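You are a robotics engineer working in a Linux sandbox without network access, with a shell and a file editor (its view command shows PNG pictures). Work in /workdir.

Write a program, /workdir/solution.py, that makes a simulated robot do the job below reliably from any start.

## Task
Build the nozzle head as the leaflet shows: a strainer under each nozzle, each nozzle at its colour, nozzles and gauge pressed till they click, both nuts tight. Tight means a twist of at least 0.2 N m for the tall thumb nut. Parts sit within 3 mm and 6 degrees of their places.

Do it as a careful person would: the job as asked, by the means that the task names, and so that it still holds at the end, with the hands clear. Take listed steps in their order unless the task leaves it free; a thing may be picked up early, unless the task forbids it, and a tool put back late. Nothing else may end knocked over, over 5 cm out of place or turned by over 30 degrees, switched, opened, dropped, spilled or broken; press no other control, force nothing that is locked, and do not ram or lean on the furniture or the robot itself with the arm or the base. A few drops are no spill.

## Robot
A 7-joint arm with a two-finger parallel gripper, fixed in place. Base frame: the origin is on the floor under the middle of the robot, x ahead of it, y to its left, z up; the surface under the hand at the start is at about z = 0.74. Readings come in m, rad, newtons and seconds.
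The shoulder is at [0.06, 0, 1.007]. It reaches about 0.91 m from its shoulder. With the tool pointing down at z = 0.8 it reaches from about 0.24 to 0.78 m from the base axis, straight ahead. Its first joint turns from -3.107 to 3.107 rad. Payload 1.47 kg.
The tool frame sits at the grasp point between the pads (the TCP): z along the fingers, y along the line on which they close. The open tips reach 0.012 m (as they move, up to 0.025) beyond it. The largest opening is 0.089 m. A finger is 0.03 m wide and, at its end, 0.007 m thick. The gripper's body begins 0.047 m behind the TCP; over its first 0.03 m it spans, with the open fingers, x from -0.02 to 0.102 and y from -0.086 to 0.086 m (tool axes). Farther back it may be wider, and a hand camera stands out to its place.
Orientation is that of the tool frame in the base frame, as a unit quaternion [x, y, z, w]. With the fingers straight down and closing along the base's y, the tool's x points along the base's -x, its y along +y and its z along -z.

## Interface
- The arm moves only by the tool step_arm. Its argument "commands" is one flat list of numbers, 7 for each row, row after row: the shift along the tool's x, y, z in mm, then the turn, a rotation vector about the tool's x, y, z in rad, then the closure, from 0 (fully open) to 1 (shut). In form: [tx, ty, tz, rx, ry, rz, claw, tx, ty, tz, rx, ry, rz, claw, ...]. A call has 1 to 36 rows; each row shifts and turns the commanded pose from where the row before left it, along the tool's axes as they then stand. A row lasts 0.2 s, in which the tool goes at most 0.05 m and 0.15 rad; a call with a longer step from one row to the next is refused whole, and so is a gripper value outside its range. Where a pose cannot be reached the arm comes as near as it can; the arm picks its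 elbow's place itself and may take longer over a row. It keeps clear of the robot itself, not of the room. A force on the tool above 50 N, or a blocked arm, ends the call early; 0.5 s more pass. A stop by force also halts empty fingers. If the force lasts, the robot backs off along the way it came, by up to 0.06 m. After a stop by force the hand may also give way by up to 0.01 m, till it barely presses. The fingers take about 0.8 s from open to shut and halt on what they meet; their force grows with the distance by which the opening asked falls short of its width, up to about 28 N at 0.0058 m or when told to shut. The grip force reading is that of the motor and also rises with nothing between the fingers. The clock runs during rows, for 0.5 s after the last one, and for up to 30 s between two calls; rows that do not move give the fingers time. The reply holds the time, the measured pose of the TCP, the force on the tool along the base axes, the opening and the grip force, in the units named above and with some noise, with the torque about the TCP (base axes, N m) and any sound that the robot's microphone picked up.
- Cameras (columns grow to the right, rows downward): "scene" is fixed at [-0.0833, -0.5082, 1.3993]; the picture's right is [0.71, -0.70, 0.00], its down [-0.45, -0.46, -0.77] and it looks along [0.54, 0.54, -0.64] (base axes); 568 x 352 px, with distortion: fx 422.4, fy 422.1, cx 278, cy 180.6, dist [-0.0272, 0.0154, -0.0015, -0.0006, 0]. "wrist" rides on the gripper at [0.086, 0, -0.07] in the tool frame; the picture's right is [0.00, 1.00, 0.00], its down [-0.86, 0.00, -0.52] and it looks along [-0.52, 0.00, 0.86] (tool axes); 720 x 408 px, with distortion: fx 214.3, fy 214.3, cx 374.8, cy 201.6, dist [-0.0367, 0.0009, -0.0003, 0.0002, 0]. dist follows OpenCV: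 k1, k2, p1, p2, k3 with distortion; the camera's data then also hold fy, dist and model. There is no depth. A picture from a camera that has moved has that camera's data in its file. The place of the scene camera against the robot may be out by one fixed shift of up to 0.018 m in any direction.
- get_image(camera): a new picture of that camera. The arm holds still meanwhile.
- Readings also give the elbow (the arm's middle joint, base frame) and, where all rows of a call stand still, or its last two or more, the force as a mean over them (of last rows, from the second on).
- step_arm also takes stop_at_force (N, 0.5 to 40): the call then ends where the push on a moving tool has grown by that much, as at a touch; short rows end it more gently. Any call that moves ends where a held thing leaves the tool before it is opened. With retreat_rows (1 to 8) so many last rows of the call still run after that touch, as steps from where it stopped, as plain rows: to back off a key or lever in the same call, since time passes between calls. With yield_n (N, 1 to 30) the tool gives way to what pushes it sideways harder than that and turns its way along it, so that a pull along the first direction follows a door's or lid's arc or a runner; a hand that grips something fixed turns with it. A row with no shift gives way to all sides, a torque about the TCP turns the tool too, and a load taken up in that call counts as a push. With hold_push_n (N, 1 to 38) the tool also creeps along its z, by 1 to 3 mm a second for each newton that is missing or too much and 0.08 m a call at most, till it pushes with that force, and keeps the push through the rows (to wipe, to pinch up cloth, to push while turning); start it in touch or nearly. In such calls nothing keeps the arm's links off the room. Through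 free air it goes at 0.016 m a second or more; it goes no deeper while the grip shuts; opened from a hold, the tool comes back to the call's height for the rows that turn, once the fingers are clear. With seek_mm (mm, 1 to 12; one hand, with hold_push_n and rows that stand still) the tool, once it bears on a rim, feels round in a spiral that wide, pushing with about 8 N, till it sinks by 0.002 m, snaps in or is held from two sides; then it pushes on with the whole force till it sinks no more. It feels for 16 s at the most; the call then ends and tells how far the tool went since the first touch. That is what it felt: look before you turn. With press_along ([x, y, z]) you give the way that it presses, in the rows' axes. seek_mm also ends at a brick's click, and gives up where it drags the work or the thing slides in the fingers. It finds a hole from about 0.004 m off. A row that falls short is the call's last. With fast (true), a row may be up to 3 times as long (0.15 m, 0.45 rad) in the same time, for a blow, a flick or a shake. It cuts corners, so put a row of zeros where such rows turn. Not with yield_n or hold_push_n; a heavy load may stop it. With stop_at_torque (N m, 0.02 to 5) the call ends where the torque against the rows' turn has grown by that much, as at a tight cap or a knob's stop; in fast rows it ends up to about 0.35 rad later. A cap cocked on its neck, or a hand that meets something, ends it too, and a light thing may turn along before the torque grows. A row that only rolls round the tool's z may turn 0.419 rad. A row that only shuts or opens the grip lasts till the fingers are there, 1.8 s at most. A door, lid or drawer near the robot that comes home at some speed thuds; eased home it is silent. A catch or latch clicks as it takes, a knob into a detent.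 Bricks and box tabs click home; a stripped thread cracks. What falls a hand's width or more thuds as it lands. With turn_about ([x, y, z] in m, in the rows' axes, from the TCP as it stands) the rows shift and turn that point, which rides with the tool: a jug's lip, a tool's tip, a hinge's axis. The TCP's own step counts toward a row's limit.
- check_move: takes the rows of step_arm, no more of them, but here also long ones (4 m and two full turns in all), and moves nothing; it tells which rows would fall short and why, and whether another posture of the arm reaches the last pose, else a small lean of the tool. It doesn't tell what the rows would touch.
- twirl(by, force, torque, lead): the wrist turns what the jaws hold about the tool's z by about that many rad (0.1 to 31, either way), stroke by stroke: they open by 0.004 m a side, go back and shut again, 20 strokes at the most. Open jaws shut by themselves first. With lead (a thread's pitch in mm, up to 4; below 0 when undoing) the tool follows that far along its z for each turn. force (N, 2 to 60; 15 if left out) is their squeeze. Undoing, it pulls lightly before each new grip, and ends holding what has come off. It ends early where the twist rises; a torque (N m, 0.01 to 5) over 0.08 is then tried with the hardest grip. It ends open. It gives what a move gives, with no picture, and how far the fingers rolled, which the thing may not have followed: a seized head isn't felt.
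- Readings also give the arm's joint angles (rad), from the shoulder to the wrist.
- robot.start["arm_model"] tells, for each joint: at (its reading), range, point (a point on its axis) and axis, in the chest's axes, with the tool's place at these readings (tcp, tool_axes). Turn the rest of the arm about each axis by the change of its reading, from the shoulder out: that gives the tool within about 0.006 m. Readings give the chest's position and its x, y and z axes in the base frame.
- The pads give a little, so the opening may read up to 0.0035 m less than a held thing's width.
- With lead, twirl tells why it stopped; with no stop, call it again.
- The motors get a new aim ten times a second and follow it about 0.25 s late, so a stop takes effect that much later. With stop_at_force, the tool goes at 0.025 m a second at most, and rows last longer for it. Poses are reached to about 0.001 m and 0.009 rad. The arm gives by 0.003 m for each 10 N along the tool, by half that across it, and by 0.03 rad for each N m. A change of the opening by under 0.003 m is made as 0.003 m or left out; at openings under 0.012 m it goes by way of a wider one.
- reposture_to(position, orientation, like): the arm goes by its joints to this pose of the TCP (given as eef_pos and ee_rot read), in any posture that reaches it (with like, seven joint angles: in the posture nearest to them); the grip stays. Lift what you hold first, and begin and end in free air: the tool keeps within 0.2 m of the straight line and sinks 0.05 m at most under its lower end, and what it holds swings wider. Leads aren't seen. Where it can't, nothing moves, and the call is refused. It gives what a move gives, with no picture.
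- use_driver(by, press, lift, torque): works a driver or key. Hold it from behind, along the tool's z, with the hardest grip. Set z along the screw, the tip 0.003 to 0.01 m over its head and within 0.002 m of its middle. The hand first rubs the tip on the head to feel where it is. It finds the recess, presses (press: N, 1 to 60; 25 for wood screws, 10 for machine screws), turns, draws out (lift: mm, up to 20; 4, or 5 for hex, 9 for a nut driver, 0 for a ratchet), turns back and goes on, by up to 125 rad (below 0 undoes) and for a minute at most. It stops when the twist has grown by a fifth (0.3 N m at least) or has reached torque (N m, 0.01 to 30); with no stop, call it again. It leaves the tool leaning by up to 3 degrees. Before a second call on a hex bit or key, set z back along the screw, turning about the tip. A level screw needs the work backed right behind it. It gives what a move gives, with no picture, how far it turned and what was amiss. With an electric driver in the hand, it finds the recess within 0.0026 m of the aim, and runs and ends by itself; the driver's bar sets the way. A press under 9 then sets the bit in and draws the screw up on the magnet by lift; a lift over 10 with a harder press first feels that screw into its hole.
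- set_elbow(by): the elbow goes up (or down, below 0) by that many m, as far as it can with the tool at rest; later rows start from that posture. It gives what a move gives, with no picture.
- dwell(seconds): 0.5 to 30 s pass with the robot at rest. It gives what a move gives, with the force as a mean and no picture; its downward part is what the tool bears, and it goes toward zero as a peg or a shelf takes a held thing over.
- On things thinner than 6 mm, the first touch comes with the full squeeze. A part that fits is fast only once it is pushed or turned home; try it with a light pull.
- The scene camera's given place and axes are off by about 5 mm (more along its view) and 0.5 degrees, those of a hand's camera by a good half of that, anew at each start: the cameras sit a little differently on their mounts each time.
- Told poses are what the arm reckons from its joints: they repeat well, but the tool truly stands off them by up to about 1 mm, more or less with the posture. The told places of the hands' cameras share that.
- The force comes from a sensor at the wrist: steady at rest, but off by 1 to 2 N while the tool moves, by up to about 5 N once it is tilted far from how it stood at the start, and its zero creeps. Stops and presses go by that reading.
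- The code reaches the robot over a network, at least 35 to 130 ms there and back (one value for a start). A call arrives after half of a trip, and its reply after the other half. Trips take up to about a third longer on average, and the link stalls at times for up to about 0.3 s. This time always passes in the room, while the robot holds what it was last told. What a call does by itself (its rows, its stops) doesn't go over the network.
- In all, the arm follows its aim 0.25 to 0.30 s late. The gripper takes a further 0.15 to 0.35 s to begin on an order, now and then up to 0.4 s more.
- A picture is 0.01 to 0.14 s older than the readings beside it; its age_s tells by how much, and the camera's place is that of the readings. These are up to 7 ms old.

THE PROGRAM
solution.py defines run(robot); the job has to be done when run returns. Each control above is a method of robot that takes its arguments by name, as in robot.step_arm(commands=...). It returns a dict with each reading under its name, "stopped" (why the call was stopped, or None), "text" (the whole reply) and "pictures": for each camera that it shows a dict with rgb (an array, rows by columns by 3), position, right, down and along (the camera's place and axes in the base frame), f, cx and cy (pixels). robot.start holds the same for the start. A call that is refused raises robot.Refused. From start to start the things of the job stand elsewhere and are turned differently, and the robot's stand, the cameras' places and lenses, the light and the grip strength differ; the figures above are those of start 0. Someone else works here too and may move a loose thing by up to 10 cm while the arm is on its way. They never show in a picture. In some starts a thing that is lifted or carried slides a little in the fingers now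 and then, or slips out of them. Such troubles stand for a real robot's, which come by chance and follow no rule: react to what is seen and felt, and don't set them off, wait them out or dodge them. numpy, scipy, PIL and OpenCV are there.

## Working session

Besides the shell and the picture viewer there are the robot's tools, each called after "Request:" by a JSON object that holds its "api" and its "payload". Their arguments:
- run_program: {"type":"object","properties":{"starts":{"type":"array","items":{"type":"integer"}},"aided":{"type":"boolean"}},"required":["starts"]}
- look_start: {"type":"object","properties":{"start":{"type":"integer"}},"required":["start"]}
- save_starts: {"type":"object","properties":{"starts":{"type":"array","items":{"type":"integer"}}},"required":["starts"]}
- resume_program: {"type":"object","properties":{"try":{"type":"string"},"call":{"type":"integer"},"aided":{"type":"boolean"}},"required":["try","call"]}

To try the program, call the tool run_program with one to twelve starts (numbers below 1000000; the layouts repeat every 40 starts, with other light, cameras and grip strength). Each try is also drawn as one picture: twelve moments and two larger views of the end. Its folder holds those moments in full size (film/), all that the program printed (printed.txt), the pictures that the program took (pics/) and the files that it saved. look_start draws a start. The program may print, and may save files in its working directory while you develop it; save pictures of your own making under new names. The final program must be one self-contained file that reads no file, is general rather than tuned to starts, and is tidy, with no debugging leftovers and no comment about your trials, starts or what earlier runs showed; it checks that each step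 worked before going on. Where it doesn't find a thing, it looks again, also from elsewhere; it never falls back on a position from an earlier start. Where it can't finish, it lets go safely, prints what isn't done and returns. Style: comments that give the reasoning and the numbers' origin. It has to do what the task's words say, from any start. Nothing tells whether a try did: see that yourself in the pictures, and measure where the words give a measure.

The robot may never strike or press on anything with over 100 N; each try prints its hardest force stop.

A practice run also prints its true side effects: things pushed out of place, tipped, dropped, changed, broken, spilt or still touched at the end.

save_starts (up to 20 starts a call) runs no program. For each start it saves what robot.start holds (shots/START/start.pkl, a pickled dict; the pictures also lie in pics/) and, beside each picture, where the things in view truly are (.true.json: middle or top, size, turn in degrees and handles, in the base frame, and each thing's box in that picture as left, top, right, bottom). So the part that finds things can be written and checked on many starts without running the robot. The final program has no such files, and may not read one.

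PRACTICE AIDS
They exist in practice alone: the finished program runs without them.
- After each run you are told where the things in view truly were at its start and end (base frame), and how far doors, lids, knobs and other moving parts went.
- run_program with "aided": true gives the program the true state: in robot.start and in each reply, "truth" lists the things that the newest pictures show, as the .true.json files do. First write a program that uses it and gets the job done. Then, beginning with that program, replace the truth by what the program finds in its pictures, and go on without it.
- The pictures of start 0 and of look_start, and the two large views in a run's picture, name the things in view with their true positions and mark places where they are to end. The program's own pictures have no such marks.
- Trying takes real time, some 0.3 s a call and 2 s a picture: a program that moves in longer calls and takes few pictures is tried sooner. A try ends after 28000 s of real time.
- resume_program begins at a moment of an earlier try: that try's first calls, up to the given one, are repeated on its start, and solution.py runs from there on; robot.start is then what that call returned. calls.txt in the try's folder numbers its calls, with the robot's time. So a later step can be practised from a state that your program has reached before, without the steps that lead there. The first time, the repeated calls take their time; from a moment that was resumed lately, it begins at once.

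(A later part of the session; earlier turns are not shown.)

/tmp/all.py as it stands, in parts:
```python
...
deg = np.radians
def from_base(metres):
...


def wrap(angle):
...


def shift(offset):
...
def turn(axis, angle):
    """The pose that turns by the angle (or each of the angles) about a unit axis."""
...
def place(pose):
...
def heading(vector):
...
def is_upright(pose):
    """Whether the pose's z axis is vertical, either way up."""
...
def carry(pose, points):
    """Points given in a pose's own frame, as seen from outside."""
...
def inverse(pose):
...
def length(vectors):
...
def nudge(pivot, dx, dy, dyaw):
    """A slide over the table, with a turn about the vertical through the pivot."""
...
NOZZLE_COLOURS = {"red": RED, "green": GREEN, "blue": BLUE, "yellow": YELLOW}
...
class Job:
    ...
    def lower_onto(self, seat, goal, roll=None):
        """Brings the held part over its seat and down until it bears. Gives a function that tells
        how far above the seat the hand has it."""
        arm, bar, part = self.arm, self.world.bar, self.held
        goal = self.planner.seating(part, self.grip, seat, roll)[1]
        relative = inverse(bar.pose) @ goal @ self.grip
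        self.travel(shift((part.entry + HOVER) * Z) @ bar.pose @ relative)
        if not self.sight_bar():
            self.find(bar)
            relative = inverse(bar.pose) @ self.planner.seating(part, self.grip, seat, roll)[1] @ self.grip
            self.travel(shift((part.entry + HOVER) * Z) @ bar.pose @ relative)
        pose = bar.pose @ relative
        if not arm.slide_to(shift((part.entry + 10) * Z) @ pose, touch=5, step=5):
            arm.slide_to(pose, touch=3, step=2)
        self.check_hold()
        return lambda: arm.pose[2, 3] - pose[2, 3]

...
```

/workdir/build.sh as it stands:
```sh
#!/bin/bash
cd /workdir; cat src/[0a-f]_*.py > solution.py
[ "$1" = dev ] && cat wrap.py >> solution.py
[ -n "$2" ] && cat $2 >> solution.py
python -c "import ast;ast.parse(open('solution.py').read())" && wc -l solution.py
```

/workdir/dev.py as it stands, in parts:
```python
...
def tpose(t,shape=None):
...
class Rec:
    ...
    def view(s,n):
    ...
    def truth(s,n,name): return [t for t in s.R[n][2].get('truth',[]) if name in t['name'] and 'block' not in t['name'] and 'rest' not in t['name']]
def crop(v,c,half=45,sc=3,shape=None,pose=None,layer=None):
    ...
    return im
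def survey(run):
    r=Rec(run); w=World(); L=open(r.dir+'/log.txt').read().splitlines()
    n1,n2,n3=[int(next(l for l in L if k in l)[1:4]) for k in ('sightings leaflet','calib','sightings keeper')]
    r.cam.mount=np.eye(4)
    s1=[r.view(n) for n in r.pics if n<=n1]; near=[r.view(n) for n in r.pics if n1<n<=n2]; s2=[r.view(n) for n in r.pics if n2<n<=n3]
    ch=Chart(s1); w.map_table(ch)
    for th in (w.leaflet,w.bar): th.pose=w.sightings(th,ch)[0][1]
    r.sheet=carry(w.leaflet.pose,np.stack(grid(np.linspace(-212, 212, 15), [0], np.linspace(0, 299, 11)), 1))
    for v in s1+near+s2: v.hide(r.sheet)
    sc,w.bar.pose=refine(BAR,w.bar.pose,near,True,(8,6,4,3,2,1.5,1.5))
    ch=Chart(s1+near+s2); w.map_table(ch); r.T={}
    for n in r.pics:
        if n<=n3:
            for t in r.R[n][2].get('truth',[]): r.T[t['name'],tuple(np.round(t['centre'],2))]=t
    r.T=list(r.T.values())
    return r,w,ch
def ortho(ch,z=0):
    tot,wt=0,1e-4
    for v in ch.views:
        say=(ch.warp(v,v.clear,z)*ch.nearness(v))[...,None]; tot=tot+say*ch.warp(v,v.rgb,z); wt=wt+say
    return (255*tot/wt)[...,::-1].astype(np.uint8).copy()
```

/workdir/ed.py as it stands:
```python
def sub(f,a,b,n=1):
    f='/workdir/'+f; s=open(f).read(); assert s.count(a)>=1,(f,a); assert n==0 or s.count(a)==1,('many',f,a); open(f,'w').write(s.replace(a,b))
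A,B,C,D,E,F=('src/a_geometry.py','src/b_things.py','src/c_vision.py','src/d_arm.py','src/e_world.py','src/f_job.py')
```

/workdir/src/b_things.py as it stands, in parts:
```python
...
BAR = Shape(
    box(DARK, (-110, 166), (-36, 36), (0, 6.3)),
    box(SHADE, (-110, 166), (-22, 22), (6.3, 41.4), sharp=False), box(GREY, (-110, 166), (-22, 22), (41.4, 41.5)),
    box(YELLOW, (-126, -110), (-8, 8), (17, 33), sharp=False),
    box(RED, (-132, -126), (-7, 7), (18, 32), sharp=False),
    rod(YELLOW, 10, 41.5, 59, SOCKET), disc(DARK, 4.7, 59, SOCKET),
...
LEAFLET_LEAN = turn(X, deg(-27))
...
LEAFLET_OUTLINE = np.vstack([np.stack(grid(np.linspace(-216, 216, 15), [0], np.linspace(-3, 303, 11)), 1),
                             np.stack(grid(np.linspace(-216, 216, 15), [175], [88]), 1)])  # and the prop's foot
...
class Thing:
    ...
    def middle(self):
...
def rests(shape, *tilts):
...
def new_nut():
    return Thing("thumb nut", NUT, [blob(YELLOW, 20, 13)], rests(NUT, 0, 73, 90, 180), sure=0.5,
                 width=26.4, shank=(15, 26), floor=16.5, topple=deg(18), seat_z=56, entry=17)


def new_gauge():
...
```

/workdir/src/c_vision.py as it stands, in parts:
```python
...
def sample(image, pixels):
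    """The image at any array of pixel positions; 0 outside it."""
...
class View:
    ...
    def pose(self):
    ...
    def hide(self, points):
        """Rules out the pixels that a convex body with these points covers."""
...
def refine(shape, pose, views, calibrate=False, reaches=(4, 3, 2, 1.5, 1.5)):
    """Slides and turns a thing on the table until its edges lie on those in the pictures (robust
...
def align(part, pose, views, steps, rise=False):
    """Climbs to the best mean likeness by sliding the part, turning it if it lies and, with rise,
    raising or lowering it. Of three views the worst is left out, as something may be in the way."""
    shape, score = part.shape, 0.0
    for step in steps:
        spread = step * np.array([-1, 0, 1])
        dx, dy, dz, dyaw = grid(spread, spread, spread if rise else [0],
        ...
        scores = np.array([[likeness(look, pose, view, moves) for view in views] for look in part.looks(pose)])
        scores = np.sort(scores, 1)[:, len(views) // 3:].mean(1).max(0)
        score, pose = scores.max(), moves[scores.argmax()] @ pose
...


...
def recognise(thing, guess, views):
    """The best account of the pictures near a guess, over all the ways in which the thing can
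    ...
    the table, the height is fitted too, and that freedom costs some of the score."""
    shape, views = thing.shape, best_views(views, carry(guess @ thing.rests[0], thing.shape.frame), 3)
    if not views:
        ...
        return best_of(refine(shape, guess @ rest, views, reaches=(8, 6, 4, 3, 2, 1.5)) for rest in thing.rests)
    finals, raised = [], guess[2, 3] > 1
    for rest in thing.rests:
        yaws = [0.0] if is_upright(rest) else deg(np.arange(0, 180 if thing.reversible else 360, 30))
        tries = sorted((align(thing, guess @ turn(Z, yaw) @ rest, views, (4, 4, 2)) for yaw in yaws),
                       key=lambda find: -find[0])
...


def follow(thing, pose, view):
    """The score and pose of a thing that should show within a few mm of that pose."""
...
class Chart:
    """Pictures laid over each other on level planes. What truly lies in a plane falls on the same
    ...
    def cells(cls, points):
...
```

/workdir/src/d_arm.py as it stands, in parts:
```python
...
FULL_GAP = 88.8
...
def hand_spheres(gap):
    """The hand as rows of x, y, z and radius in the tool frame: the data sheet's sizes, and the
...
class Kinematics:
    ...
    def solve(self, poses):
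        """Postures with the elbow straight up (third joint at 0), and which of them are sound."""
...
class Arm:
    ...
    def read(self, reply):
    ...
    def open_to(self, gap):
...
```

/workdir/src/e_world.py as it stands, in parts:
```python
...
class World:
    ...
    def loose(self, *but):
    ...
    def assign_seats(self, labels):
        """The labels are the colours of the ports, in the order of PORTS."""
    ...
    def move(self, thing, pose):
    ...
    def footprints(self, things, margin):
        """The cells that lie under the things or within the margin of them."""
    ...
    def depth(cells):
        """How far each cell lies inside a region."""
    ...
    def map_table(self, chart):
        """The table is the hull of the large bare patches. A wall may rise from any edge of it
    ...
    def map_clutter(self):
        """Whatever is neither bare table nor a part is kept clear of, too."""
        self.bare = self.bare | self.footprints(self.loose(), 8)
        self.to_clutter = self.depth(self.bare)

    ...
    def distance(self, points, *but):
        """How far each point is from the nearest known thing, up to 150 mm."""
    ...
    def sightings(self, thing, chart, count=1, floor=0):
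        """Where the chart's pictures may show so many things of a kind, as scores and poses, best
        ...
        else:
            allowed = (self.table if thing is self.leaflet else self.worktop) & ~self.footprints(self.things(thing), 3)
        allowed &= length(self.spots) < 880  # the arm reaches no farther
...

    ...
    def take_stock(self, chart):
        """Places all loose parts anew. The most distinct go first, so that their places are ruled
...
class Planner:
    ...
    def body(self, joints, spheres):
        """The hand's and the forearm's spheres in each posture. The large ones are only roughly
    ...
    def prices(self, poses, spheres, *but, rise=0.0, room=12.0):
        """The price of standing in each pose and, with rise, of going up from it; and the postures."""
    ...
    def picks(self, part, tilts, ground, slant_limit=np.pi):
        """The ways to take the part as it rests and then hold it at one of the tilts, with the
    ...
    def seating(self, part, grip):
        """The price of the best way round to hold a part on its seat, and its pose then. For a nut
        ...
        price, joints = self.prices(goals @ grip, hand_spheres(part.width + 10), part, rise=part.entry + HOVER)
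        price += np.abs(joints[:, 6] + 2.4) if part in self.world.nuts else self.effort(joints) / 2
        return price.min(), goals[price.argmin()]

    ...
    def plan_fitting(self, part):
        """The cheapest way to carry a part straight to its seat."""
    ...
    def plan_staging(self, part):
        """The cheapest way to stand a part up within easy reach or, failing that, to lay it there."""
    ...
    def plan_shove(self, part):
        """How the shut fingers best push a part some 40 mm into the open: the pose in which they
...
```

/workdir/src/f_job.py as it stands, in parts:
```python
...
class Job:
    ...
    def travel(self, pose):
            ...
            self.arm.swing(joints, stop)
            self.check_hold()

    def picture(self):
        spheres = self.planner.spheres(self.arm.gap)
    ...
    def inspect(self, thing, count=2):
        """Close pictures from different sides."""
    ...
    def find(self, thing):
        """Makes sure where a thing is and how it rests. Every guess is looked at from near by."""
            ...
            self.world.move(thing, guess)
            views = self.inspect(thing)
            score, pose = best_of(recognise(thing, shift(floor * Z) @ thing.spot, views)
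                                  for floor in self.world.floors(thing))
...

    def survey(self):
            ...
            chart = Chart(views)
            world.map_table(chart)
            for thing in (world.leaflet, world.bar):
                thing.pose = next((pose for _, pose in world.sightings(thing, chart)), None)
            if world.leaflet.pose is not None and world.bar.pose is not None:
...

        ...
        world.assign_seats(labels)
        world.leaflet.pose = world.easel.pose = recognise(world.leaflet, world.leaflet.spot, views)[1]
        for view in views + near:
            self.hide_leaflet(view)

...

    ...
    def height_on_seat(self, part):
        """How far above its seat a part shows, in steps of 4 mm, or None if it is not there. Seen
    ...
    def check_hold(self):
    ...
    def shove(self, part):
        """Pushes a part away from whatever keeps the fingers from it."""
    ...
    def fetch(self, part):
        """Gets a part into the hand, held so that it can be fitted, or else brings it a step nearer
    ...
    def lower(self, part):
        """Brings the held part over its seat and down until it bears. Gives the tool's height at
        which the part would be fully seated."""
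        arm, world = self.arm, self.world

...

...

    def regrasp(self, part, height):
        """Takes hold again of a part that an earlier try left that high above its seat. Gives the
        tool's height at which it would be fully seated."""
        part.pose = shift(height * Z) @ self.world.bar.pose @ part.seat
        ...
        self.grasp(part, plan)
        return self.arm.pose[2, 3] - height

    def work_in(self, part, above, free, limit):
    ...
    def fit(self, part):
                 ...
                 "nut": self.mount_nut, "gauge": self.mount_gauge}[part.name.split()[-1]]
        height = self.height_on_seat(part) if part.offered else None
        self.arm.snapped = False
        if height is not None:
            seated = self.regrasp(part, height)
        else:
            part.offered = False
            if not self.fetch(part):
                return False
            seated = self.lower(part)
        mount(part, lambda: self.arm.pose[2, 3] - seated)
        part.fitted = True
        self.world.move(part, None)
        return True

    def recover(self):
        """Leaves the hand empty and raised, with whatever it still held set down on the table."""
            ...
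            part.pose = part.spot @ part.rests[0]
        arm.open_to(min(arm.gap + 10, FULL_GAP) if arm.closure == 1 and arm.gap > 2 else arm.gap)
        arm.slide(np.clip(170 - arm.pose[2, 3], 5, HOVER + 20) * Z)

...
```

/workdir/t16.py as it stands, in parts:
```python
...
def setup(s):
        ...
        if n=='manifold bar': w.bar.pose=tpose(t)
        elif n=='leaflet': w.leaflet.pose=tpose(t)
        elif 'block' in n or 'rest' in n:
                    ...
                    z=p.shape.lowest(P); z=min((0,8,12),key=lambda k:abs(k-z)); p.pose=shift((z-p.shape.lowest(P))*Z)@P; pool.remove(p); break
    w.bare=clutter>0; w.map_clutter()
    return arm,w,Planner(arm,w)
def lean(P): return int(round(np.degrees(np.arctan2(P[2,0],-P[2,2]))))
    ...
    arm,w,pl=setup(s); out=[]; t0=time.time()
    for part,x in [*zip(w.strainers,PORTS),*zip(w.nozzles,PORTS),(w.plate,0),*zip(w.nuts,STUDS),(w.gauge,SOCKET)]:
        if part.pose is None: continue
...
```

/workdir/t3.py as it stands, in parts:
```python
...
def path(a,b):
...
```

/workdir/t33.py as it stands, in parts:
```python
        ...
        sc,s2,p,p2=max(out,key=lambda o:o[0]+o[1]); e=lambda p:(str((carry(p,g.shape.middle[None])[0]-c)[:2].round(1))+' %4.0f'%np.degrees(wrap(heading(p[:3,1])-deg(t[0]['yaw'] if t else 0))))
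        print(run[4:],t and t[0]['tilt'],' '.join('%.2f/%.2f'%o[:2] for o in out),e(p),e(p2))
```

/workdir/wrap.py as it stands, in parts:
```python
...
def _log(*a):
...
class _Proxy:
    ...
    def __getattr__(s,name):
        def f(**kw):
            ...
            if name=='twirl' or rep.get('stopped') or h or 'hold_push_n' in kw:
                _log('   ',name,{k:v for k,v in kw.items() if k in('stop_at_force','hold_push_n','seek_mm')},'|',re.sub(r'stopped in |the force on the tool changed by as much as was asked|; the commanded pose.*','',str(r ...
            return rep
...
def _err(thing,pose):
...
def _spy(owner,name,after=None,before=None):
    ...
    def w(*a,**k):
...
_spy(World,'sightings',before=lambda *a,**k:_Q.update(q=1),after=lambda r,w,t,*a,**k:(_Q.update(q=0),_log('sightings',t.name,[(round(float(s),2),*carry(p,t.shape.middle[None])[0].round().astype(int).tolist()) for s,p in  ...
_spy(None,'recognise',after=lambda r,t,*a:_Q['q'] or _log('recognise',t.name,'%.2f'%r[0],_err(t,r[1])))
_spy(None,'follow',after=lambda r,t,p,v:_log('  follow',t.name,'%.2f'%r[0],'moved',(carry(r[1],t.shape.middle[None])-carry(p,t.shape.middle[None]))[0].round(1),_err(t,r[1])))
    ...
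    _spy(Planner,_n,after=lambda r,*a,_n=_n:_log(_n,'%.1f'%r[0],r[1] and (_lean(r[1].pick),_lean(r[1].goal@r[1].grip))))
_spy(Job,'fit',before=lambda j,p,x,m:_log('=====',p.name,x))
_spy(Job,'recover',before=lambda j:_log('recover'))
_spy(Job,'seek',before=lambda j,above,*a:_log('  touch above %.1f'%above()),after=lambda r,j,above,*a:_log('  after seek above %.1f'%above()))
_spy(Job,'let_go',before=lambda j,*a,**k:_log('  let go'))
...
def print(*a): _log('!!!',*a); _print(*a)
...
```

```bash
cd /workdir; python - <<'E'
from ed import *
sub(F,'''        arm.open_to(min(arm.gap + 10, FULL_GAP) if arm.closure == 1 and arm.gap > 2 else arm.gap)
''','''        if arm.closure == 1 and arm.gap > 2:
            arm.open_to(arm.gap + 10)
''')
sub(F,'''        height = self.height_on_seat(part) if part.offered else None
        self.arm.snapped = False
        if height is not None:
            seated = self.regrasp(part, height)
        else:
            part.offered = False
            if not self.fetch(part):
                return False
            seated = self.lower(part)
        mount(part, lambda: self.arm.pose[2, 3] - seated)
        part.fitted = True
''','''        height = self.height_on_seat(part) if part.offered else None
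        if height is None:
            part.offered = False
            if not self.fetch(part):
                return False
            self.arm.snapped = False
            mount(part, self.lower(part))
        elif height > 0 or part not in (*self.world.strainers, self.world.plate):  # those need only lie there
            mount(part, self.regrasp(part, height))
        part.fitted = True
''')
sub(F,'''        """Brings the held part over its seat and down until it bears. Gives the tool's height at
        which the part would be fully seated."""''','''        """Brings the held part over its seat and down until it bears. Gives a function that tells
        how far above the seat the hand has it."""''')
sub(F,'''        self.check_hold()
        return pose[2, 3]
''','''        self.check_hold()
        return lambda: arm.pose[2, 3] - pose[2, 3]
''')
sub(F,'''        """Takes hold again of a part that an earlier try left that high above its seat. Gives the
        tool's height at which it would be fully seated."""''','''        """Takes hold again of a part that was left that high above its seat. Gives what lower gives."""''')
sub(F,'''        return self.arm.pose[2, 3] - height
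''','''        return lambda: self.arm.pose[2, 3] - plan.pick[2, 3] + height
''')
sub(F,'''            world.map_table(chart)
            for thing in (world.leaflet, world.bar):''','''            world.map_table(chart)
            world.easel.pose = None
            for thing in (world.leaflet, world.bar):''')
sub(E,'(self.table if thing is self.leaflet else self.worktop)','(self.worktop if thing in self.parts else self.table)')
s=open('wrap.py').read()
s=s.replace("_spy(Job,'fit',before=lambda j,p,x,m:_log('=====',p.name,x))","_spy(Job,'fit',before=lambda j,p:_log('=====',p.name,p.seat[0,3]))")
s=s.replace("_spy(Job,'seek',before=lambda j,above,*a:_log('  touch above %.1f'%above()),after=lambda r,j,above,*a:_log('  after seek above %.1f'%above()))",
"""_spy(Job,'work_in',before=lambda j,p,above,**k:_log('  touch above %.1f'%above()),after=lambda r,j,p,above,**k:_log('  after seek above %.1f'%above()))
_spy(Job,'height_on_seat',after=lambda r,j,p:_log('height_on_seat',p.name,r))
_spy(Job,'shove',before=lambda j,p:_log('SHOVE',p.name))
_spy(Job,'regrasp',before=lambda j,p,h:_log('REGRASP',p.name,h))
_spy(World,'refresh',before=lambda *a:_log('  refresh'))""")
s=s.replace("_log('recognise',t.name,'%.2f'%r[0],_err(t,r[1]))","_log('recognise',t.name,'f%d'%a[0][2,3],'%.2f'%r[0],_err(t,r[1]))")
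s=s.replace("np.round(rep['force'],0), rep['text'][:0])","np.round(rep['force'],0), *([rep.get('fingers rolled'),rep.get('strokes'),'j7 %.1f'%rep['joint angles'][6]] if name=='twirl' else []))")
open('wrap.py','w').write(s)
s=open('dev.py').read()
a=s.index('def survey(run)'); b=s.index('def ortho')
s=s[:a]+'''def survey(run):
    r=Rec(run); w=World(); L=open(r.dir+'/log.txt').read().splitlines()
    n1,n2,n3=[int(next(l for l in L if k in l)[1:4]) for k in ('sightings leaflet','calib','sightings keeper')]
    r.cam.mount=np.eye(4)
    s1=[r.view(n) for n in r.pics if n<=n1]; near=[r.view(n) for n in r.pics if n1<n<=n2]; s2=[r.view(n) for n in r.pics if n2<n<=n3]
    ch=Chart(s1); w.map_table(ch)
    for th in (w.leaflet,w.bar): th.pose=w.sightings(th,ch)[0][1]
    for v in near: v.hide(carry(w.leaflet.pose,LEAFLET_OUTLINE))
    sc,w.bar.pose=refine(BAR,w.bar.pose,near,True,(8,6,4,3,2,1.5,1.5))
    r.lsc,w.leaflet.pose=recognise(w.leaflet,w.leaflet.spot,s1); w.easel.pose=w.leaflet.pose
    r.sheet=carry(w.leaflet.pose,LEAFLET_OUTLINE)
    for v in s1+near+s2: v.hide(r.sheet)
    ch=Chart(s1+near+s2); w.map_table(ch); r.T={}; r.n3=n3
    for n in r.pics:
        if n<=n3:
            for t in r.R[n][2].get('truth',[]): r.T[t['name'],tuple(np.round(t['centre'],2))]=t
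    r.T=list(r.T.values())
    return r,w,ch
'''+s[b:]
open('dev.py','w').write(s)
E
cat > t34.py <<'E'
from dev import *
import sys
for run in sys.argv[1:]:
    t0=time.time(); r,w,ch=survey(run); w.take_stock(ch); w.map_clutter()
    out=[]; dep=w.depth(w.worktop); mind=999
    for p in w.parts:
        c=[t for t in r.T if p.name in t['name'] and 'block' not in t['name'] and 'rest' not in t['name']]
        for t in c: mind=min(mind,sample(dep,Chart.cells(from_base(t['centre'])[None,None]))[0,0])
        if p.pose is None: out.append(p.name+' NONE'); continue
        t=min(c,key=lambda t:length(from_base(t['centre'])-p.middle)); e=length(from_base(t['centre'])-p.middle)
        tilt=np.degrees(np.arccos(np.clip(p.pose[2,2],-1,1)))
        if e>4 or abs(tilt-t['tilt'])>10: out.append('%s e%.0f t%.0f/%.0f %s'%(p.name,e,tilt,t['tilt'],p.middle.round()))
    l=[t for t in r.T if t['name']=='leaflet']
    print(run,'%.0fs'%(time.time()-t0),'leaf %.2f'%r.lsc,l and (place(w.leaflet.pose)-place(tpose(l[0]))).round(0),'worktop margin %.0f'%mind,out,flush=True)
E
./build.sh dev; (python t34.py 022_start{7,20,33,26,39,1_} 2>&1 | tail -8) & (python t34.py 022_start{35,27,4,5} 2>&1 | tail -8); wait
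```

```text
1822 solution.py
022_start35 104s leaf 0.03 [68. -3.  0.] worktop margin 61 []
022_start27 99s leaf 0.01 [54. 59.  0.] worktop margin 34 []
022_start4 92s leaf 0.01 [54. 56.  0.] worktop margin 35 []
022_start5 79s leaf 0.06 [ 85. -10.   0.] worktop margin 45 []
    t0=time.time(); r,w,ch=survey(run); w.take_stock(ch); w.map_clutter()
                           ~~~~~~^^^^^
  File "/workdir/dev.py", line 50, in survey
    r=Rec(run); w=World(); L=open(r.dir+'/log.txt').read().splitlines()
  File "/workdir/dev.py", line 30, in __init__
    s.dir=glob.glob(f'/workdir/runs/{run}*')[0] if '/' not in run else run
          ~~~~~~~~~~~~~~~~~~~~~~~~~~~~~~~~~~^^^
IndexError: list index out of range
```

```bash
cd /workdir; python - <<'E'
from ed import *
sub(F,'''        world.leaflet.pose = world.easel.pose = recognise(world.leaflet, world.leaflet.spot, views)[1]
''','''        world.leaflet.pose = recognise(world.leaflet, world.leaflet.pose @ inverse(LEAFLET_LEAN), views)[1]
        world.easel.pose = world.leaflet.pose
''')
sub('dev.py','recognise(w.leaflet,w.leaflet.spot,s1)','recognise(w.leaflet,w.leaflet.pose@inverse(LEAFLET_LEAN),s1)')
sub('dev.py',"s.dir=glob.glob(f'/workdir/runs/{run}*')[0] if '/' not in run else run","s.dir=f'/workdir/runs/{run}'")
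E
export OMP_NUM_THREADS=1 OPENBLAS_NUM_THREADS=1; (python t34.py 022_start{7,20,33,26,1} 2>&1 | tail -8) & (python t34.py 022_start{35,39,2,3,27} 2>&1 | tail -8); wait
```

```text
022_start7 98s leaf 0.71 [ 1. -0.  0.] worktop margin 37 []
022_start20 73s leaf 0.64 [1. 1. 0.] worktop margin 32 ['gauge e13 t90/90 [462. -28.  20.]']
022_start33 54s leaf 0.72 [1. 2. 0.] worktop margin 48 []
022_start26 56s leaf 0.70 [0. 2. 0.] worktop margin 58 ['gauge e24 t0/56 [ 210. -219.   20.]']
022_start1 59s leaf 0.65 [ 4. -0.  0.] worktop margin 47 []
022_start35 103s leaf 0.51 [ 0. -1.  0.] worktop margin 55 []
022_start39 74s leaf 0.74 [ 2. -0.  0.] worktop margin 44 ['gauge e10 t56/56 [ 271. -346.   16.]']
022_start2 53s leaf 0.49 [2. 0. 0.] worktop margin 91 []
022_start3 53s leaf 0.62 [-1. -0.  0.] worktop margin 47 []
022_start27 64s leaf 0.32 [2. 2. 0.] worktop margin 34 []
```

```bash
cd /workdir; cat > t35.py <<'E'
from dev import *
import sys
mk={'strainer':new_strainer,'gauge':new_gauge,'thumb nut':new_nut}
rng=np.random.default_rng(0)
for run in sys.argv[1:]:
    r=Rec(run); L=open(r.dir+'/log.txt').read().splitlines(); out=[]; seen=0
    for l in L:
        m=re.match(r'\[ *(\d+).*\] recognise (gauge) .*at \[ *(\S+) +(\S+) +(\S+)\]',l)
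        if not m: continue
        n=int(m[1]); ns=[k for k in r.pics if k<=n][-2:]; V=[r.view(k) for k in ns]; g=mk[m[2]](); t=r.truth(ns[-1],m[2])
        at=np.array([float(m[k]) for k in (3,4,5)])
        true=bool(t) and length((from_base(t[0]['centre'])-at)[:2])<30 and t[0]['centre'][2]<.78
        c=from_base(t[0]['centre']) if true else at
        seen+=1
        if seen>(3 if true else 6): continue
        a=rng.uniform(0,6.3); guess=shift(c*(X+Y)+(20 if true else 0)*np.array([np.cos(a),np.sin(a),0]))
        res=[recognise(g,shift(f*Z)@guess,V) for f in (0,16)]; sc,p=res[0]
        out.append(('T' if true else 'F')+' %.2f/%.2f'%(sc,res[1][0])+(' e%.1f t%.0f/%d'%(length(carry(p,g.shape.middle[None])[0]-c),np.degrees(np.arccos(np.clip(p[2,2],-1,1))),t[0]['tilt']) if true else ''))
        if true:
            k=r.pics[r.pics.index(ns[-1])+1]; s2,p2=follow(g,p,r.view(k)); out[-1]+=' fol %.2f m%.1f'%(s2,length(carry(p,g.shape.middle[None])-carry(p2,g.shape.middle[None]))[0])
    print(run,' | '.join(out),flush=True)
E
cat > t36.py <<'E'
from dev import *
import sys
mk={'strainer':new_strainer,'gauge':new_gauge,'thumb nut':new_nut,'keeper plate':new_plate}
for run in sys.argv[1:]:
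    r=Rec(run); L=open(r.dir+'/log.txt').read().splitlines(); out=[]; cur=None; armed=False; fitted=[]
    bar=tpose(r.truth(r.pics[10],'manifold')[0])
    for l in L:
        m=re.match(r'.*===== (.*) (\S+)$',l)
        if m: cur=(m[1],float(m[2])); armed=False
        if 'touch above' in l: armed=True
        m=re.match(r'\[ *(\d+).*follow bar',l)
        if m and cur and (armed or 'nozzle' in cur[0]):
            n=[k for k in r.pics if k<=int(m[1])][-1]; v=r.view(n); name=cur[0]
            if 'nozzle' in name:
                if armed: continue
                name='strainer'
            p=mk[name](); b=refine(BAR,bar,[v])[1]; P=b@shift([cur[1],0,p.seat_z]); res=[]
            for h in (0,4,8):
                s,q=follow(p,shift(h*Z)@P,v); res.append((s/p.sure,length((place(q)-place(P))[:2])))
            out.append(cur[0].split()[-1][:3]+' %.1f:'%res[0][0]+'/'.join('%.1f'%x[1] for x in res)+('' if res[0][0]>.8 and res[0][1]<2.5 else ' !!')); armed=False; cur=None
    print(run,' | '.join(out),flush=True)
E
export OMP_NUM_THREADS=1 OPENBLAS_NUM_THREADS=1; (python t35.py 022_start{26,39,27,35,1,2,4} 2>&1 | tail -12) & (python t36.py 022_start{26,39,27,35,1,2,4,5} 2>&1 | tail -12); wait
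```

```text
022_start26 str 1.0:0.2/2.6/4.9 | str 1.3:0.0/2.2/4.2 | str 1.1:0.2/2.2/4.4 | str 1.8:0.2/2.5/4.8 | noz 1.5:0.2/2.5/4.8 | noz 1.1:0.2/2.2/4.6 | noz 1.1:0.8/1.7/4.0 | noz 1.1:0.2/2.2/4.4 | pla 1.8:2.9/2.3/2.2 !! | nut 1.3:0.9/1.2/2.8 | nut 1.4:0.6/1.5/3.6
022_start39 str 1.1:0.0/2.3/4.8 | str 1.2:0.2/2.4/4.7 | str 1.1:0.6/2.3/4.8 | str 1.9:0.8/1.8/4.0 | noz 1.1:0.6/1.8/3.9 | noz 1.1:0.4/2.2/4.9 | noz 2.0:0.5/2.5/4.8 | noz 1.9:0.9/1.8/4.3 | pla 1.2:1.4/1.1/1.2 | nut 1.5:0.6/1.8/4.2 | nut 1.3:0.7/1.3/3.8
022_start27 str 1.3:0.7/1.8/4.0 | str 1.2:0.6/1.9/4.7 | str 1.7:0.4/3.5/7.0 | str 1.3:0.0/1.1/2.3 | noz 1.2:0.5/1.8/4.0 | noz 1.1:0.0/2.1/4.6 | noz 1.9:0.6/1.6/3.7 | noz 1.8:0.0/2.1/4.3 | pla 1.3:0.1/0.8/1.5 | nut 1.5:1.7/1.6/3.6 | nut 1.3:0.4/2.5/4.6
022_start35 str 1.2:0.4/2.1/4.5 | str 1.2:0.2/2.3/4.6 | str 1.2:0.4/2.1/4.7 | str 2.1:0.4/0.6/1.5 | noz 1.1:0.2/2.3/4.5 | noz 1.6:0.4/2.0/4.3 | noz 1.3:0.2/2.4/4.5 | noz 1.2:0.4/2.5/4.6 | pla 1.3:0.5/0.7/1.8 | nut 1.1:1.0/2.9/4.7 | nut 1.5:0.4/1.6/3.3
022_start1 str 1.7:0.5/2.0/4.4 | str 1.1:0.4/2.2/4.9 | str 1.3:0.4/1.0/2.3 | str 1.4:0.5/0.9/2.3 | noz 1.0:0.5/1.7/4.1 | noz 1.1:0.4/2.2/4.2 | noz 1.1:0.2/2.2/4.3 | noz 1.1:0.2/2.2/4.3 | pla 1.6:1.8/1.3/1.0 | nut 1.4:1.0/1.0/2.7 | nut 1.4:0.9/1.1/3.2 | gau 1.6:1.2/0.6/2.2
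022_start2 str 1.8:0.2/2.3/4.5 | str 1.1:0.2/2.5/4.6 | str 1.2:0.2/2.1/4.3 | str 1.1:0.2/2.0/4.1 | noz 1.1:0.2/2.5/4.6 | noz 1.1:0.6/2.6/4.5 | noz 1.1:0.7/1.8/4.0 | noz 1.1:0.0/2.0/4.7 | pla 1.8:0.3/2.6/1.2 | nut 1.4:0.8/1.3/3.1 | nut 1.5:0.9/1.2/3.2 | gau 1.7:1.1/0.8/2.3
022_start4 str 1.2:0.4/2.2/4.7 | str 1.1:0.6/1.9/4.6 | str 2.2:0.2/1.0/2.5 | str 1.6:0.2/0.4/0.9 | noz 1.2:0.2/2.0/4.3 | noz 1.7:0.6/1.8/4.1 | noz 1.9:0.6/1.6/4.0 | noz 1.8:0.4/2.5/4.7 | pla 1.2:0.6/1.1/1.0 | nut 1.3:1.3/2.8/6.6 | nut 1.6:6.0/4.8/4.0 !! | gau 1.2:4.3/3.2/2.4 !!
022_start5 str 1.2:0.8/2.0/4.0 | str 1.1:0.6/2.3/4.7 | str 1.1:0.6/2.1/4.2 | str 2.1:0.8/0.9/2.2 | noz 1.2:0.5/1.5/3.8 | noz 1.1:0.4/2.5/4.6 | noz 1.2:0.8/1.5/3.6 | noz 1.0:0.4/2.0/4.8 | pla 1.5:0.4/1.3/2.1
022_start26 T 0.53/0.30 e2.6 t56/56 fol 0.56 m5.5 | F 0.32/0.19 | T 0.27/0.17 e4.9 t56/180 fol 0.41 m4.1
022_start39 T 0.42/0.15 e7.5 t90/56 fol 0.48 m3.3 | F 0.23/0.34 | F 0.03/-0.09 | F 0.03/-0.07 | F 0.26/0.14
022_start27 T 0.28/0.19 e14.4 t90/90 fol 0.22 m5.2 | T 0.31/0.23 e8.7 t90/90 fol 0.31 m7.8 | T 0.59/0.24 e1.5 t90/90 fol 0.60 m0.5
022_start35 T 0.53/0.34 e0.7 t0/0 fol 0.49 m1.1 | F 0.22/0.22 | F 0.12/0.05 | F 0.02/-0.08 | F 0.06/-0.03 | F 0.33/0.22
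022_start1 T 0.31/0.40 e16.1 t56/0 fol 0.38 m8.6
022_start2 T 0.58/0.35 e1.8 t0/0 fol 0.51 m1.8
022_start4 T 0.55/0.37 e0.9 t0/0 fol 0.54 m1.3
```

```bash
cd /workdir; grep 'follow bar' runs/022_start4/log.txt | tail -7 | cut -c1-140; python - <<'E'
from ed import *
sub(C,'''    finals, raised = [], guess[2, 3] > 1
''','''    finals, raised, strides = [], guess[2, 3] > 1, shape.radius / np.array([4, 4, 4, 8, 12])
''')
sub(C,'views, (4, 4, 2)) for yaw in yaws),','views, strides) for yaw in yaws),')
E
export OMP_NUM_THREADS=1 OPENBLAS_NUM_THREADS=1; (python t35.py 022_start{26,39,1,2} 2>&1 | tail -12) & (python t35.py 022_start{27,35,4} 2>&1 | tail -12); wait
```

```text
[388   643s]   follow bar 0.32 moved [-0.4  0.1  0. ] at [269. 324.  36.] tilt 0 err [ 0.  -1.3  0.5] ttilt 0 dyaw -0.0
[396   821s]   follow bar 0.21 moved [-2.2 -0.8  0. ] at [267. 323.  36.] tilt 0 err [-0.2 -1.1  0.5] ttilt 0 dyaw 0.1
[400   826s]   follow bar 0.54 moved [-2.2 -1.4  0. ] at [267. 322.  36.] tilt 0 err [-0.2 -1.7  0.5] ttilt 0 dyaw 0.1
[414   848s]   follow bar 0.32 moved [0.3 1.5 0. ] at [267. 324.  36.] tilt 0 err [ 0.1 -0.2  0.5] ttilt 0 dyaw 0.1
[422  1138s]   follow bar 0.52 moved [-0.8 -0.4  0. ] at [266. 323.  36.] tilt 0 err [ 0.3 -0.6  0.5] ttilt 0 dyaw 0.0
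[435  1157s]   follow bar 0.74 moved [0.2 0.6 0. ] at [267. 324.  36.] tilt 0 err [0.5 0.1 0.5] ttilt 0 dyaw -0.0
[446  1182s]   follow bar 0.32 moved [ 0.1 -0.2  0. ] at [267. 324.  36.] tilt 0 err [ 0.6 -0.1  0.5] ttilt 0 dyaw -0.0
022_start26 T 0.45/0.26 e6.3 t90/56 fol 0.46 m2.9 | F 0.36/0.19 | T 0.62/0.17 e2.2 t180/180 fol 0.58 m1.5
022_start39 T 0.49/0.34 e9.3 t90/56 fol 0.50 m2.2 | F 0.23/0.22 | F 0.05/-0.06 | F 0.04/-0.06 | F 0.27/0.12
022_start1 T 0.55/0.38 e2.0 t0/0 fol 0.56 m1.7
022_start2 T 0.62/0.37 e1.8 t0/0 fol 0.50 m1.8
022_start27 T 0.63/0.30 e0.3 t90/90 fol 0.61 m1.7 | T 0.62/0.23 e1.3 t90/90 fol 0.59 m0.3 | T 0.62/0.22 e1.5 t90/90 fol 0.59 m0.5
022_start35 T 0.67/0.39 e0.6 t0/0 fol 0.49 m0.9 | F 0.23/0.22 | F 0.16/0.07 | F 0.03/-0.07 | F 0.10/-0.00 | F 0.33/0.22
022_start4 T 0.56/0.29 e0.9 t0/0 fol 0.54 m1.3
```

```bash
cd /workdir; cat > t37.py <<'E'
from dev import *
g=new_gauge(); ims=[]
for run,ns in (('022_start26',(400,402)),('022_start39',(389,391))):
    r=Rec(run); V=[r.view(min(r.pics,key=lambda k:abs(k-n))) for n in ns]; t=r.truth(V[-1].n,'gauge')[0]; c=from_base(t['centre'])
    guess=shift(c*(X+Y)+[12,-14,0]); st=g.shape.radius/np.array([4,4,4,8,12])
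    for rest in g.rests[1:3]:
        o=[]
        for y in deg(np.arange(0,360,30)):
            s0,p=align(g,guess@turn(Z,y)@rest,V,st); s1,p=align(g,p,V,(2,2,1,1,.5,.5,.25)); s2,p2=refine(g.shape,p,V); s3,p3=refine(g.shape,p,V,reaches=(8,6,4,3,2,1.5))
            e=lambda p:length(carry(p,g.shape.middle[None])[0]-c)
            o.append((s0,s1,s2,s3,e(p),e(p2),e(p3),np.degrees(wrap(heading(p[:3,1])-deg(t['yaw']))),p2))
        o.sort(key=lambda x:-x[0])
        print(run,'\n'.join('  %.2f %.2f edge %.2f %.2f e %.1f %.1f %.1f yaw %.0f'%x[:8] for x in o[:5]))
        ims+=[crop(v,c,50,3,g.shape,max(o,key=lambda x:x[1]+x[2])[8]) for v in V]
cv2.imwrite('o.png',np.vstack([np.hstack(ims[:4]),np.hstack(ims[4:])]))
E
python t37.py
```

```text
022_start26   0.54 0.54 edge 0.43 0.45 e 6.4 6.6 5.3 yaw 146
  0.54 0.55 edge 0.31 0.47 e 8.0 8.2 5.6 yaw 147
  0.54 0.56 edge 0.31 0.46 e 8.1 8.3 5.6 yaw 147
  0.53 0.54 edge 0.38 0.46 e 9.2 6.3 6.9 yaw -124
  0.53 0.53 edge 0.36 0.45 e 7.8 6.3 6.8 yaw -129
022_start26   0.46 0.43 edge 0.42 0.39 e 7.7 7.3 8.3 yaw 159
  0.46 0.48 edge 0.34 0.38 e 12.4 10.3 9.7 yaw 132
  0.45 0.43 edge 0.42 0.34 e 7.4 7.3 8.2 yaw 160
  0.45 0.42 edge 0.28 0.33 e 19.2 18.0 14.6 yaw 91
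  0.43 0.48 edge 0.35 0.35 e 8.8 7.5 7.4 yaw -137
022_start39   0.63 0.59 edge 0.38 0.41 e 6.2 4.4 2.2 yaw -93
  0.60 0.60 edge 0.22 0.39 e 11.7 14.6 6.7 yaw -154
  0.60 0.59 edge 0.21 0.40 e 11.6 14.6 6.7 yaw -155
  0.59 0.60 edge 0.18 0.43 e 11.8 13.9 8.2 yaw -162
  0.59 0.61 edge 0.32 0.40 e 8.7 7.5 5.1 yaw -70
022_start39   0.57 0.56 edge 0.34 0.42 e 14.1 13.3 11.4 yaw -39
  0.56 0.52 edge 0.34 0.32 e 10.1 8.9 9.3 yaw -146
  0.52 0.51 edge 0.30 0.37 e 16.8 16.4 13.7 yaw -26
  0.51 0.54 edge 0.31 0.36 e 17.2 15.0 15.3 yaw 158
  0.50 0.54 edge 0.36 0.37 e 11.9 9.2 8.7 yaw -56
```

View /workdir/o.png

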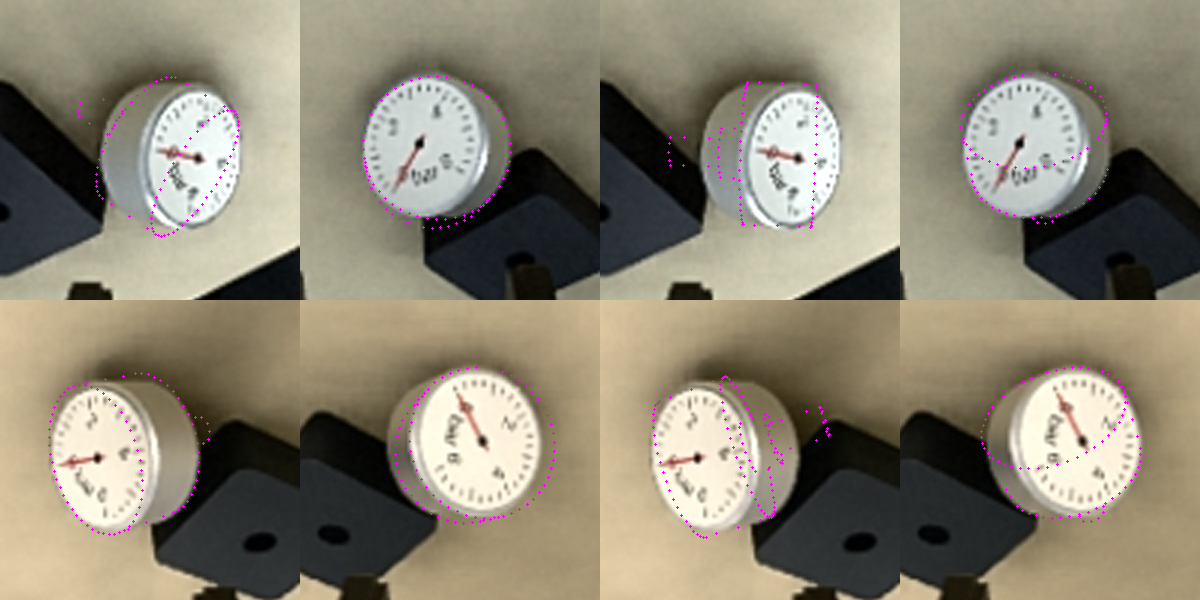

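```bash
cd /workdir; python - <<'E'
s=open('t16.py').read()
s=s.replace("elif n=='leaflet': w.leaflet.pose=tpose(t)","elif n=='leaflet': w.leaflet.pose=w.easel.pose=tpose(t)")
s=s.replace("    w.bare=clutter>0; w.map_clutter()","    w.bare=clutter>0; w.map_clutter(); w.assign_seats(list(NOZZLE_COLOURS))")
a=s.index("    for part,x in [*zip"); 
s=s[:a]+'''    for part in w.parts:
        if part.pose is None: continue
        o=part.name[:2]
        if w.easel.pose is not None and w.footprints([w.easel],10)[tuple(Chart.cells(part.middle).round().astype(int)[::-1])]: o+=' EASEL!'
        for k in range(4):
            c,p=pl.plan_fitting(part)
            c2,p2=pl.plan_staging(part) if c>5 else (np.inf,None)
            if c<=c2+3 and p: o+=f' F{c:.1f}({lean(p.pick)})'+'!'*int(c>7); break
            if p2 is None: o+=' NONE!!'; break
            t=np.degrees(np.arccos(np.clip(p2.goal[2,2],-1,1))); o+=f' S{c2:.1f}({lean(p2.pick)},{lean(p2.goal@p2.grip)},t{t:.0f})'+'!'*int(c2>9)
            part.pose=(p2.goal if p2.goal[2,0]<0 else p2.goal@turn(Z,np.pi)) if t>40 else shift(place(p2.goal)*[1,1,0])@part.rests[0]
        if part in w.nuts and p:
            T=nudge(place(p.goal),0,0,-np.linspace(0,5.2,27))@p.goal@p.grip; J,ok=arm.kinematics.solve(T[:1]); J=np.repeat(J,27,0); J[:,6]+=np.linspace(0,5.2,27)
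            C,R=pl.body(J,hand_spheres(40)); gap=(w.distance(C,part)-R).min()
            if gap<6 or abs(J[0,6]+2.4)>.3: o+=' sweep%.0f j%.1f!'%(gap,J[0,6])
        part.fitted=True; w.move(w.bar,w.bar.pose); out.append(o)
    print(s,f'{time.time()-t0:.0f}s',' | '.join(out if len(sys.argv)<4 else [o for o in out if '!' in o]),flush=True)
'''
open('t16.py','w').write(s)
E
export OMP_NUM_THREADS=1 OPENBLAS_NUM_THREADS=1; python t16.py 0 26; (python t16.py $(seq 0 2 39) > a.txt 2>&1) & python t16.py $(seq 1 2 39) > b.txt 2>&1; wait; cat a.txt b.txt | awk 'NF>2' | cut -c1-200
```

```text
0 22s st F3.0(0) | st F3.0(0) | st F3.0(0) | st F3.3(0) | re S4.0(-20,58,t19) F1.8(0) | gr S4.1(-20,58,t19) F1.8(0) | bl S4.4(-20,58,t19) F1.8(0) | ye S8.1(0,0,t97) S4.2(-20,58,t19) F1.8(0) | ke F3.3(0) | th F1.9(0) sweep3 j-2.6! | th F2.0(0) sweep3 j-2.7! | ga F0.9(0)
26 16s st F3.1(0) | st F3.0(0) | st F3.0(0) | st F3.0(0) | re S4.1(58,-31,t8) F1.9(0) | gr S5.9(-26,56,t15) F2.0(0) | bl S4.3(58,-31,t8) F2.0(0) | ye S3.7(58,-31,t8) F2.0(0) | ke F3.3(0) | th F2.5(0) sweep3 j-2.7! | th S2.0(-10,-10,t0) F2.5(0) sweep3 j-2.7! | ga F3.0(0)
0 17s th F1.9(0) sweep3 j-2.6! | th F2.0(0) sweep3 j-2.7!
2 8s th F2.5(0) sweep3 j-2.7! | th F2.5(0) sweep3 j-2.7!
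4 17s ke F8.9(0)! | th F2.7(0) sweep3 j-1.4! | th F2.3(0) sweep3 j-1.8!
6 14s th F2.0(0) sweep3 j-2.7! | th F2.0(0) sweep3 j-2.7!
8 15s th F1.8(0) sweep3 j-2.4! | th F1.8(0) sweep3 j-2.4!
10 24s th F2.3(0) sweep3 j-1.9! | th F2.6(0) sweep3 j-1.6!
12 12s th F2.7(0) sweep3 j-1.5! | th F2.4(0) sweep3 j-1.8!
14 11s ke F8.9(0)! | th F2.6(0) sweep3 j-1.6! | th F2.2(0) sweep3 j-1.9!
16 13s ke F8.5(0)! | th F3.3(0) sweep3 j-2.1! | th F3.0(0) sweep3 j-2.4!
18 11s th F3.0(0) sweep3 j-2.4! | th F2.8(0) sweep3 j-1.4!
20 22s ke F8.7(0)! | th F2.8(0) sweep3 j-1.3! | th F2.5(0) sweep3 j-1.7!
22 19s th F1.8(0) sweep3 j-2.3! | th F1.8(0) sweep3 j-2.3!
24 18s th F2.6(0) sweep3 j-1.5! | th F3.0(0) sweep3 j-2.4!
26 13s th F2.5(0) sweep3 j-2.7! | th S2.0(-10,-10,t0) F2.5(0) sweep3 j-2.7!
28 10s th F1.8(0) sweep3 j-2.5! | th F1.9(0) sweep3 j-2.5!
30 14s ke F8.8(0)! | th F3.0(0) sweep3 j-1.2! | th F2.7(0) sweep3 j-1.4!
32 12s ke F8.8(0)! | th F2.1(0) sweep3 j-2.0! | th F2.6(0) sweep3 j-1.6!
34 11s th F2.9(0) sweep3 j-1.3! | th F2.5(0) sweep3 j-1.7!
36 17s re S9.5(28,28,t97)! S3.9(-20,58,t19) F1.9(0) | th F1.9(0) sweep3 j-2.3! | th F2.3(0) sweep3 j-2.0!
38 13s th F3.6(0) sweep3 j-1.8! | th F3.5(0) sweep3 j-2.0!
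1 15s th F2.1(0) sweep3 j-2.8! | th F2.1(0) sweep3 j-2.8!
3 16s th F4.4(0) sweep3 j-2.2! | th F2.4(0) sweep3 j-1.7!
5 25s th F2.0(0) sweep3 j-2.6! | th F2.0(0) sweep3 j-2.5!
7 11s th F3.5(0) sweep3 j-1.9! | th F3.4(0) sweep3 j-2.1!
9 12s th F2.7(0) sweep3 j-2.5! | th F1.9(0) sweep3 j-2.4!
11 19s ke F8.8(0)! | th F2.7(0) sweep3 j-2.8! | th S1.9(10,10,t0) F2.6(0) sweep3 j-2.7!
13 16s ke F8.9(0)! | th F3.1(0) sweep3 j-1.2! | th F2.7(0) sweep3 j-1.6!
15 17s th F2.6(0) sweep3 j-2.8! | th F3.6(0) sweep3 j-1.8!
17 8s th F1.8(0) sweep3 j-2.5! | th F1.9(0) sweep3 j-2.5!
19 12s th F2.5(0) sweep3 j-2.6! | th F2.5(0) sweep3 j-2.6!
21 11s th F1.9(0) sweep3 j-2.5! | th F1.9(0) sweep3 j-2.3!
23 13s th F1.9(0) sweep3 j-2.5! | th F2.1(0) sweep3 j-2.6!
25 13s th S1.8(10,10,t0) F2.6(0) sweep3 j-1.6! | th F3.1(0) sweep3 j-1.2!
27 13s th F2.8(0) sweep3 j-1.3! | th F2.6(0) sweep3 j-1.6!
29 17s ke F8.8(0)! | th F1.8(0) sweep3 j-2.3! | th F1.8(0) sweep3 j-2.3!
31 22s th S1.8(10,10,t0) F2.7(0) sweep3 j-1.6! | th F2.1(0) sweep3 j-2.1!
33 15s ke F8.9(0)! | th F2.0(0) sweep3 j-2.7! | th F1.9(0) sweep3 j-2.6!
35 22s ke F9.1(0)! | th F2.2(0) sweep3 j-2.8! | th F4.2(0) sweep3 j-2.4!
37 21s ke F8.6(0)! | th F1.9(0) sweep3 j-2.5! | th F1.9(0) sweep3 j-2.3!
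39 17s ke F8.7(0)! | th F3.7(0) sweep3 j-1.3! | th F2.6(0) sweep3 j-1.7!
```

```bash
cd /workdir; python - <<'E'
from ed import *
sub(E,'price += np.abs(joints[:, 6] + 2.4) if','price += 3 * np.abs(joints[:, 6] + 2.4) if')
E
cat > t38.py <<'E'
from t16 import *
arm,w,pl=setup(4)
for p in w.parts[:8]: p.fitted=True
w.move(w.bar,w.bar.pose); p=w.plate
for price,t,plan in pl.picks(p,[0.],p.floor-1.5,p.slant): print(price,lean(plan.pick),pl.seating(p,plan.grip)[0],pl.prices(plan.pick[None],hand_spheres(50),p,rise=50), place(plan.grip))
print(pl.plan_fitting(w.nuts[0])[0],pl.plan_fitting(w.nuts[1])[0])
arm,w,pl=setup(3)
a,b=w.nozzles[:2]; b.pose=a.pose@shift([0,26.5,0]); t0=time.time()
print(pl.plan_fitting(a)[0],pl.plan_staging(a)[0]); s,m=pl.plan_shove(a); print(time.time()-t0,place(s)-a.middle,lean(s),m,a.pose[:3,2],a.pose[:3,1],s[:3,1])
E
python t38.py
cat > x_gauge.py <<'E'

def _run(robot):
    job = Job(robot); job.survey(); w=job.world; g=w.gauge; pl=job.planner
    views=job.inspect(g,4); t=[t for t in _ST['truth'] if t['name']=='pressure gauge' or ('gauge' in t['name'] and 'block' not in t['name'])][0]
    g.pose=shift(from_base(t['centre']))@turn(Z,deg(t['yaw']))@turn(Y,deg(t['tilt']))@shift(-g.shape.middle)
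    _log('GAUGE A'); job.inspect(g,6)
    for part in (w.nozzles[0], w.strainers[0], w.nuts[0], g):
        try:
            job.find(part)
            if is_upright(part.pose) and 5 < part.level < 11: continue
            job.shove(part); job.find(part)
        except (Trouble,Missing) as e: print(repr(e)); job.recover()
    _log('GAUGE B'); job.inspect(g,6)
E
python - <<'E'
import sys; sys.path.insert(0,'/workdir')
from ed import *
sub(F,"views = self.inspect(thing)\n","views = self.inspect(thing, 4 if thing.is_polished else 2)  # its stem shows from few sides\n")
sub(C,"thing.shape.frame), 3)","thing.shape.frame), 3 + thing.is_polished)")
sub(C,"scores = np.sort(scores, 1)[:, len(views) // 3:].mean(1).max(0)","scores = np.sort(scores, 1)[:, int(len(views) == 3):].mean(1).max(0)")
E
./build.sh dev x_gauge.py
```

```text
7.307571801530032 0 1.5668214260540223 (array([5.63]), array([[ 0.38,  1.09,  0.  ,  0.92,  0.  ,  1.13, -2.  ]])) [-0.    0.   22.82]
7.684629544174423 -10 1.7897969117295796 (array([5.66]), array([[ 0.41,  1.02,  0.  ,  1.06, -0.19,  1.  , -1.86]])) [ 7.78  0.   24.45]
7.939387666408463 10 1.7586497082924197 (array([5.89]), array([[ 0.34,  1.22,  0.  ,  0.67,  0.16,  1.33, -2.08]])) [-7.78  0.   24.45]
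3.648811325859467 3.1532827439850815
inf 11.556108501492487
3.396207571029663 [ 26.27 -45.5   16.52] 0 [-38.77  67.15   0.  ] [-0.7  -0.7  -0.12] [ 0.71 -0.71  0.  ] [-0.5   0.87  0.  ]
1836 solution.py
```

```bash
cd /workdir; python - <<'E'
from ed import *
sub(E,'self.footprints(self.loose(), 8)','self.footprints(self.loose(), 12)')
E
./build.sh dev x_gauge.py
```

```text
1836 solution.py
```

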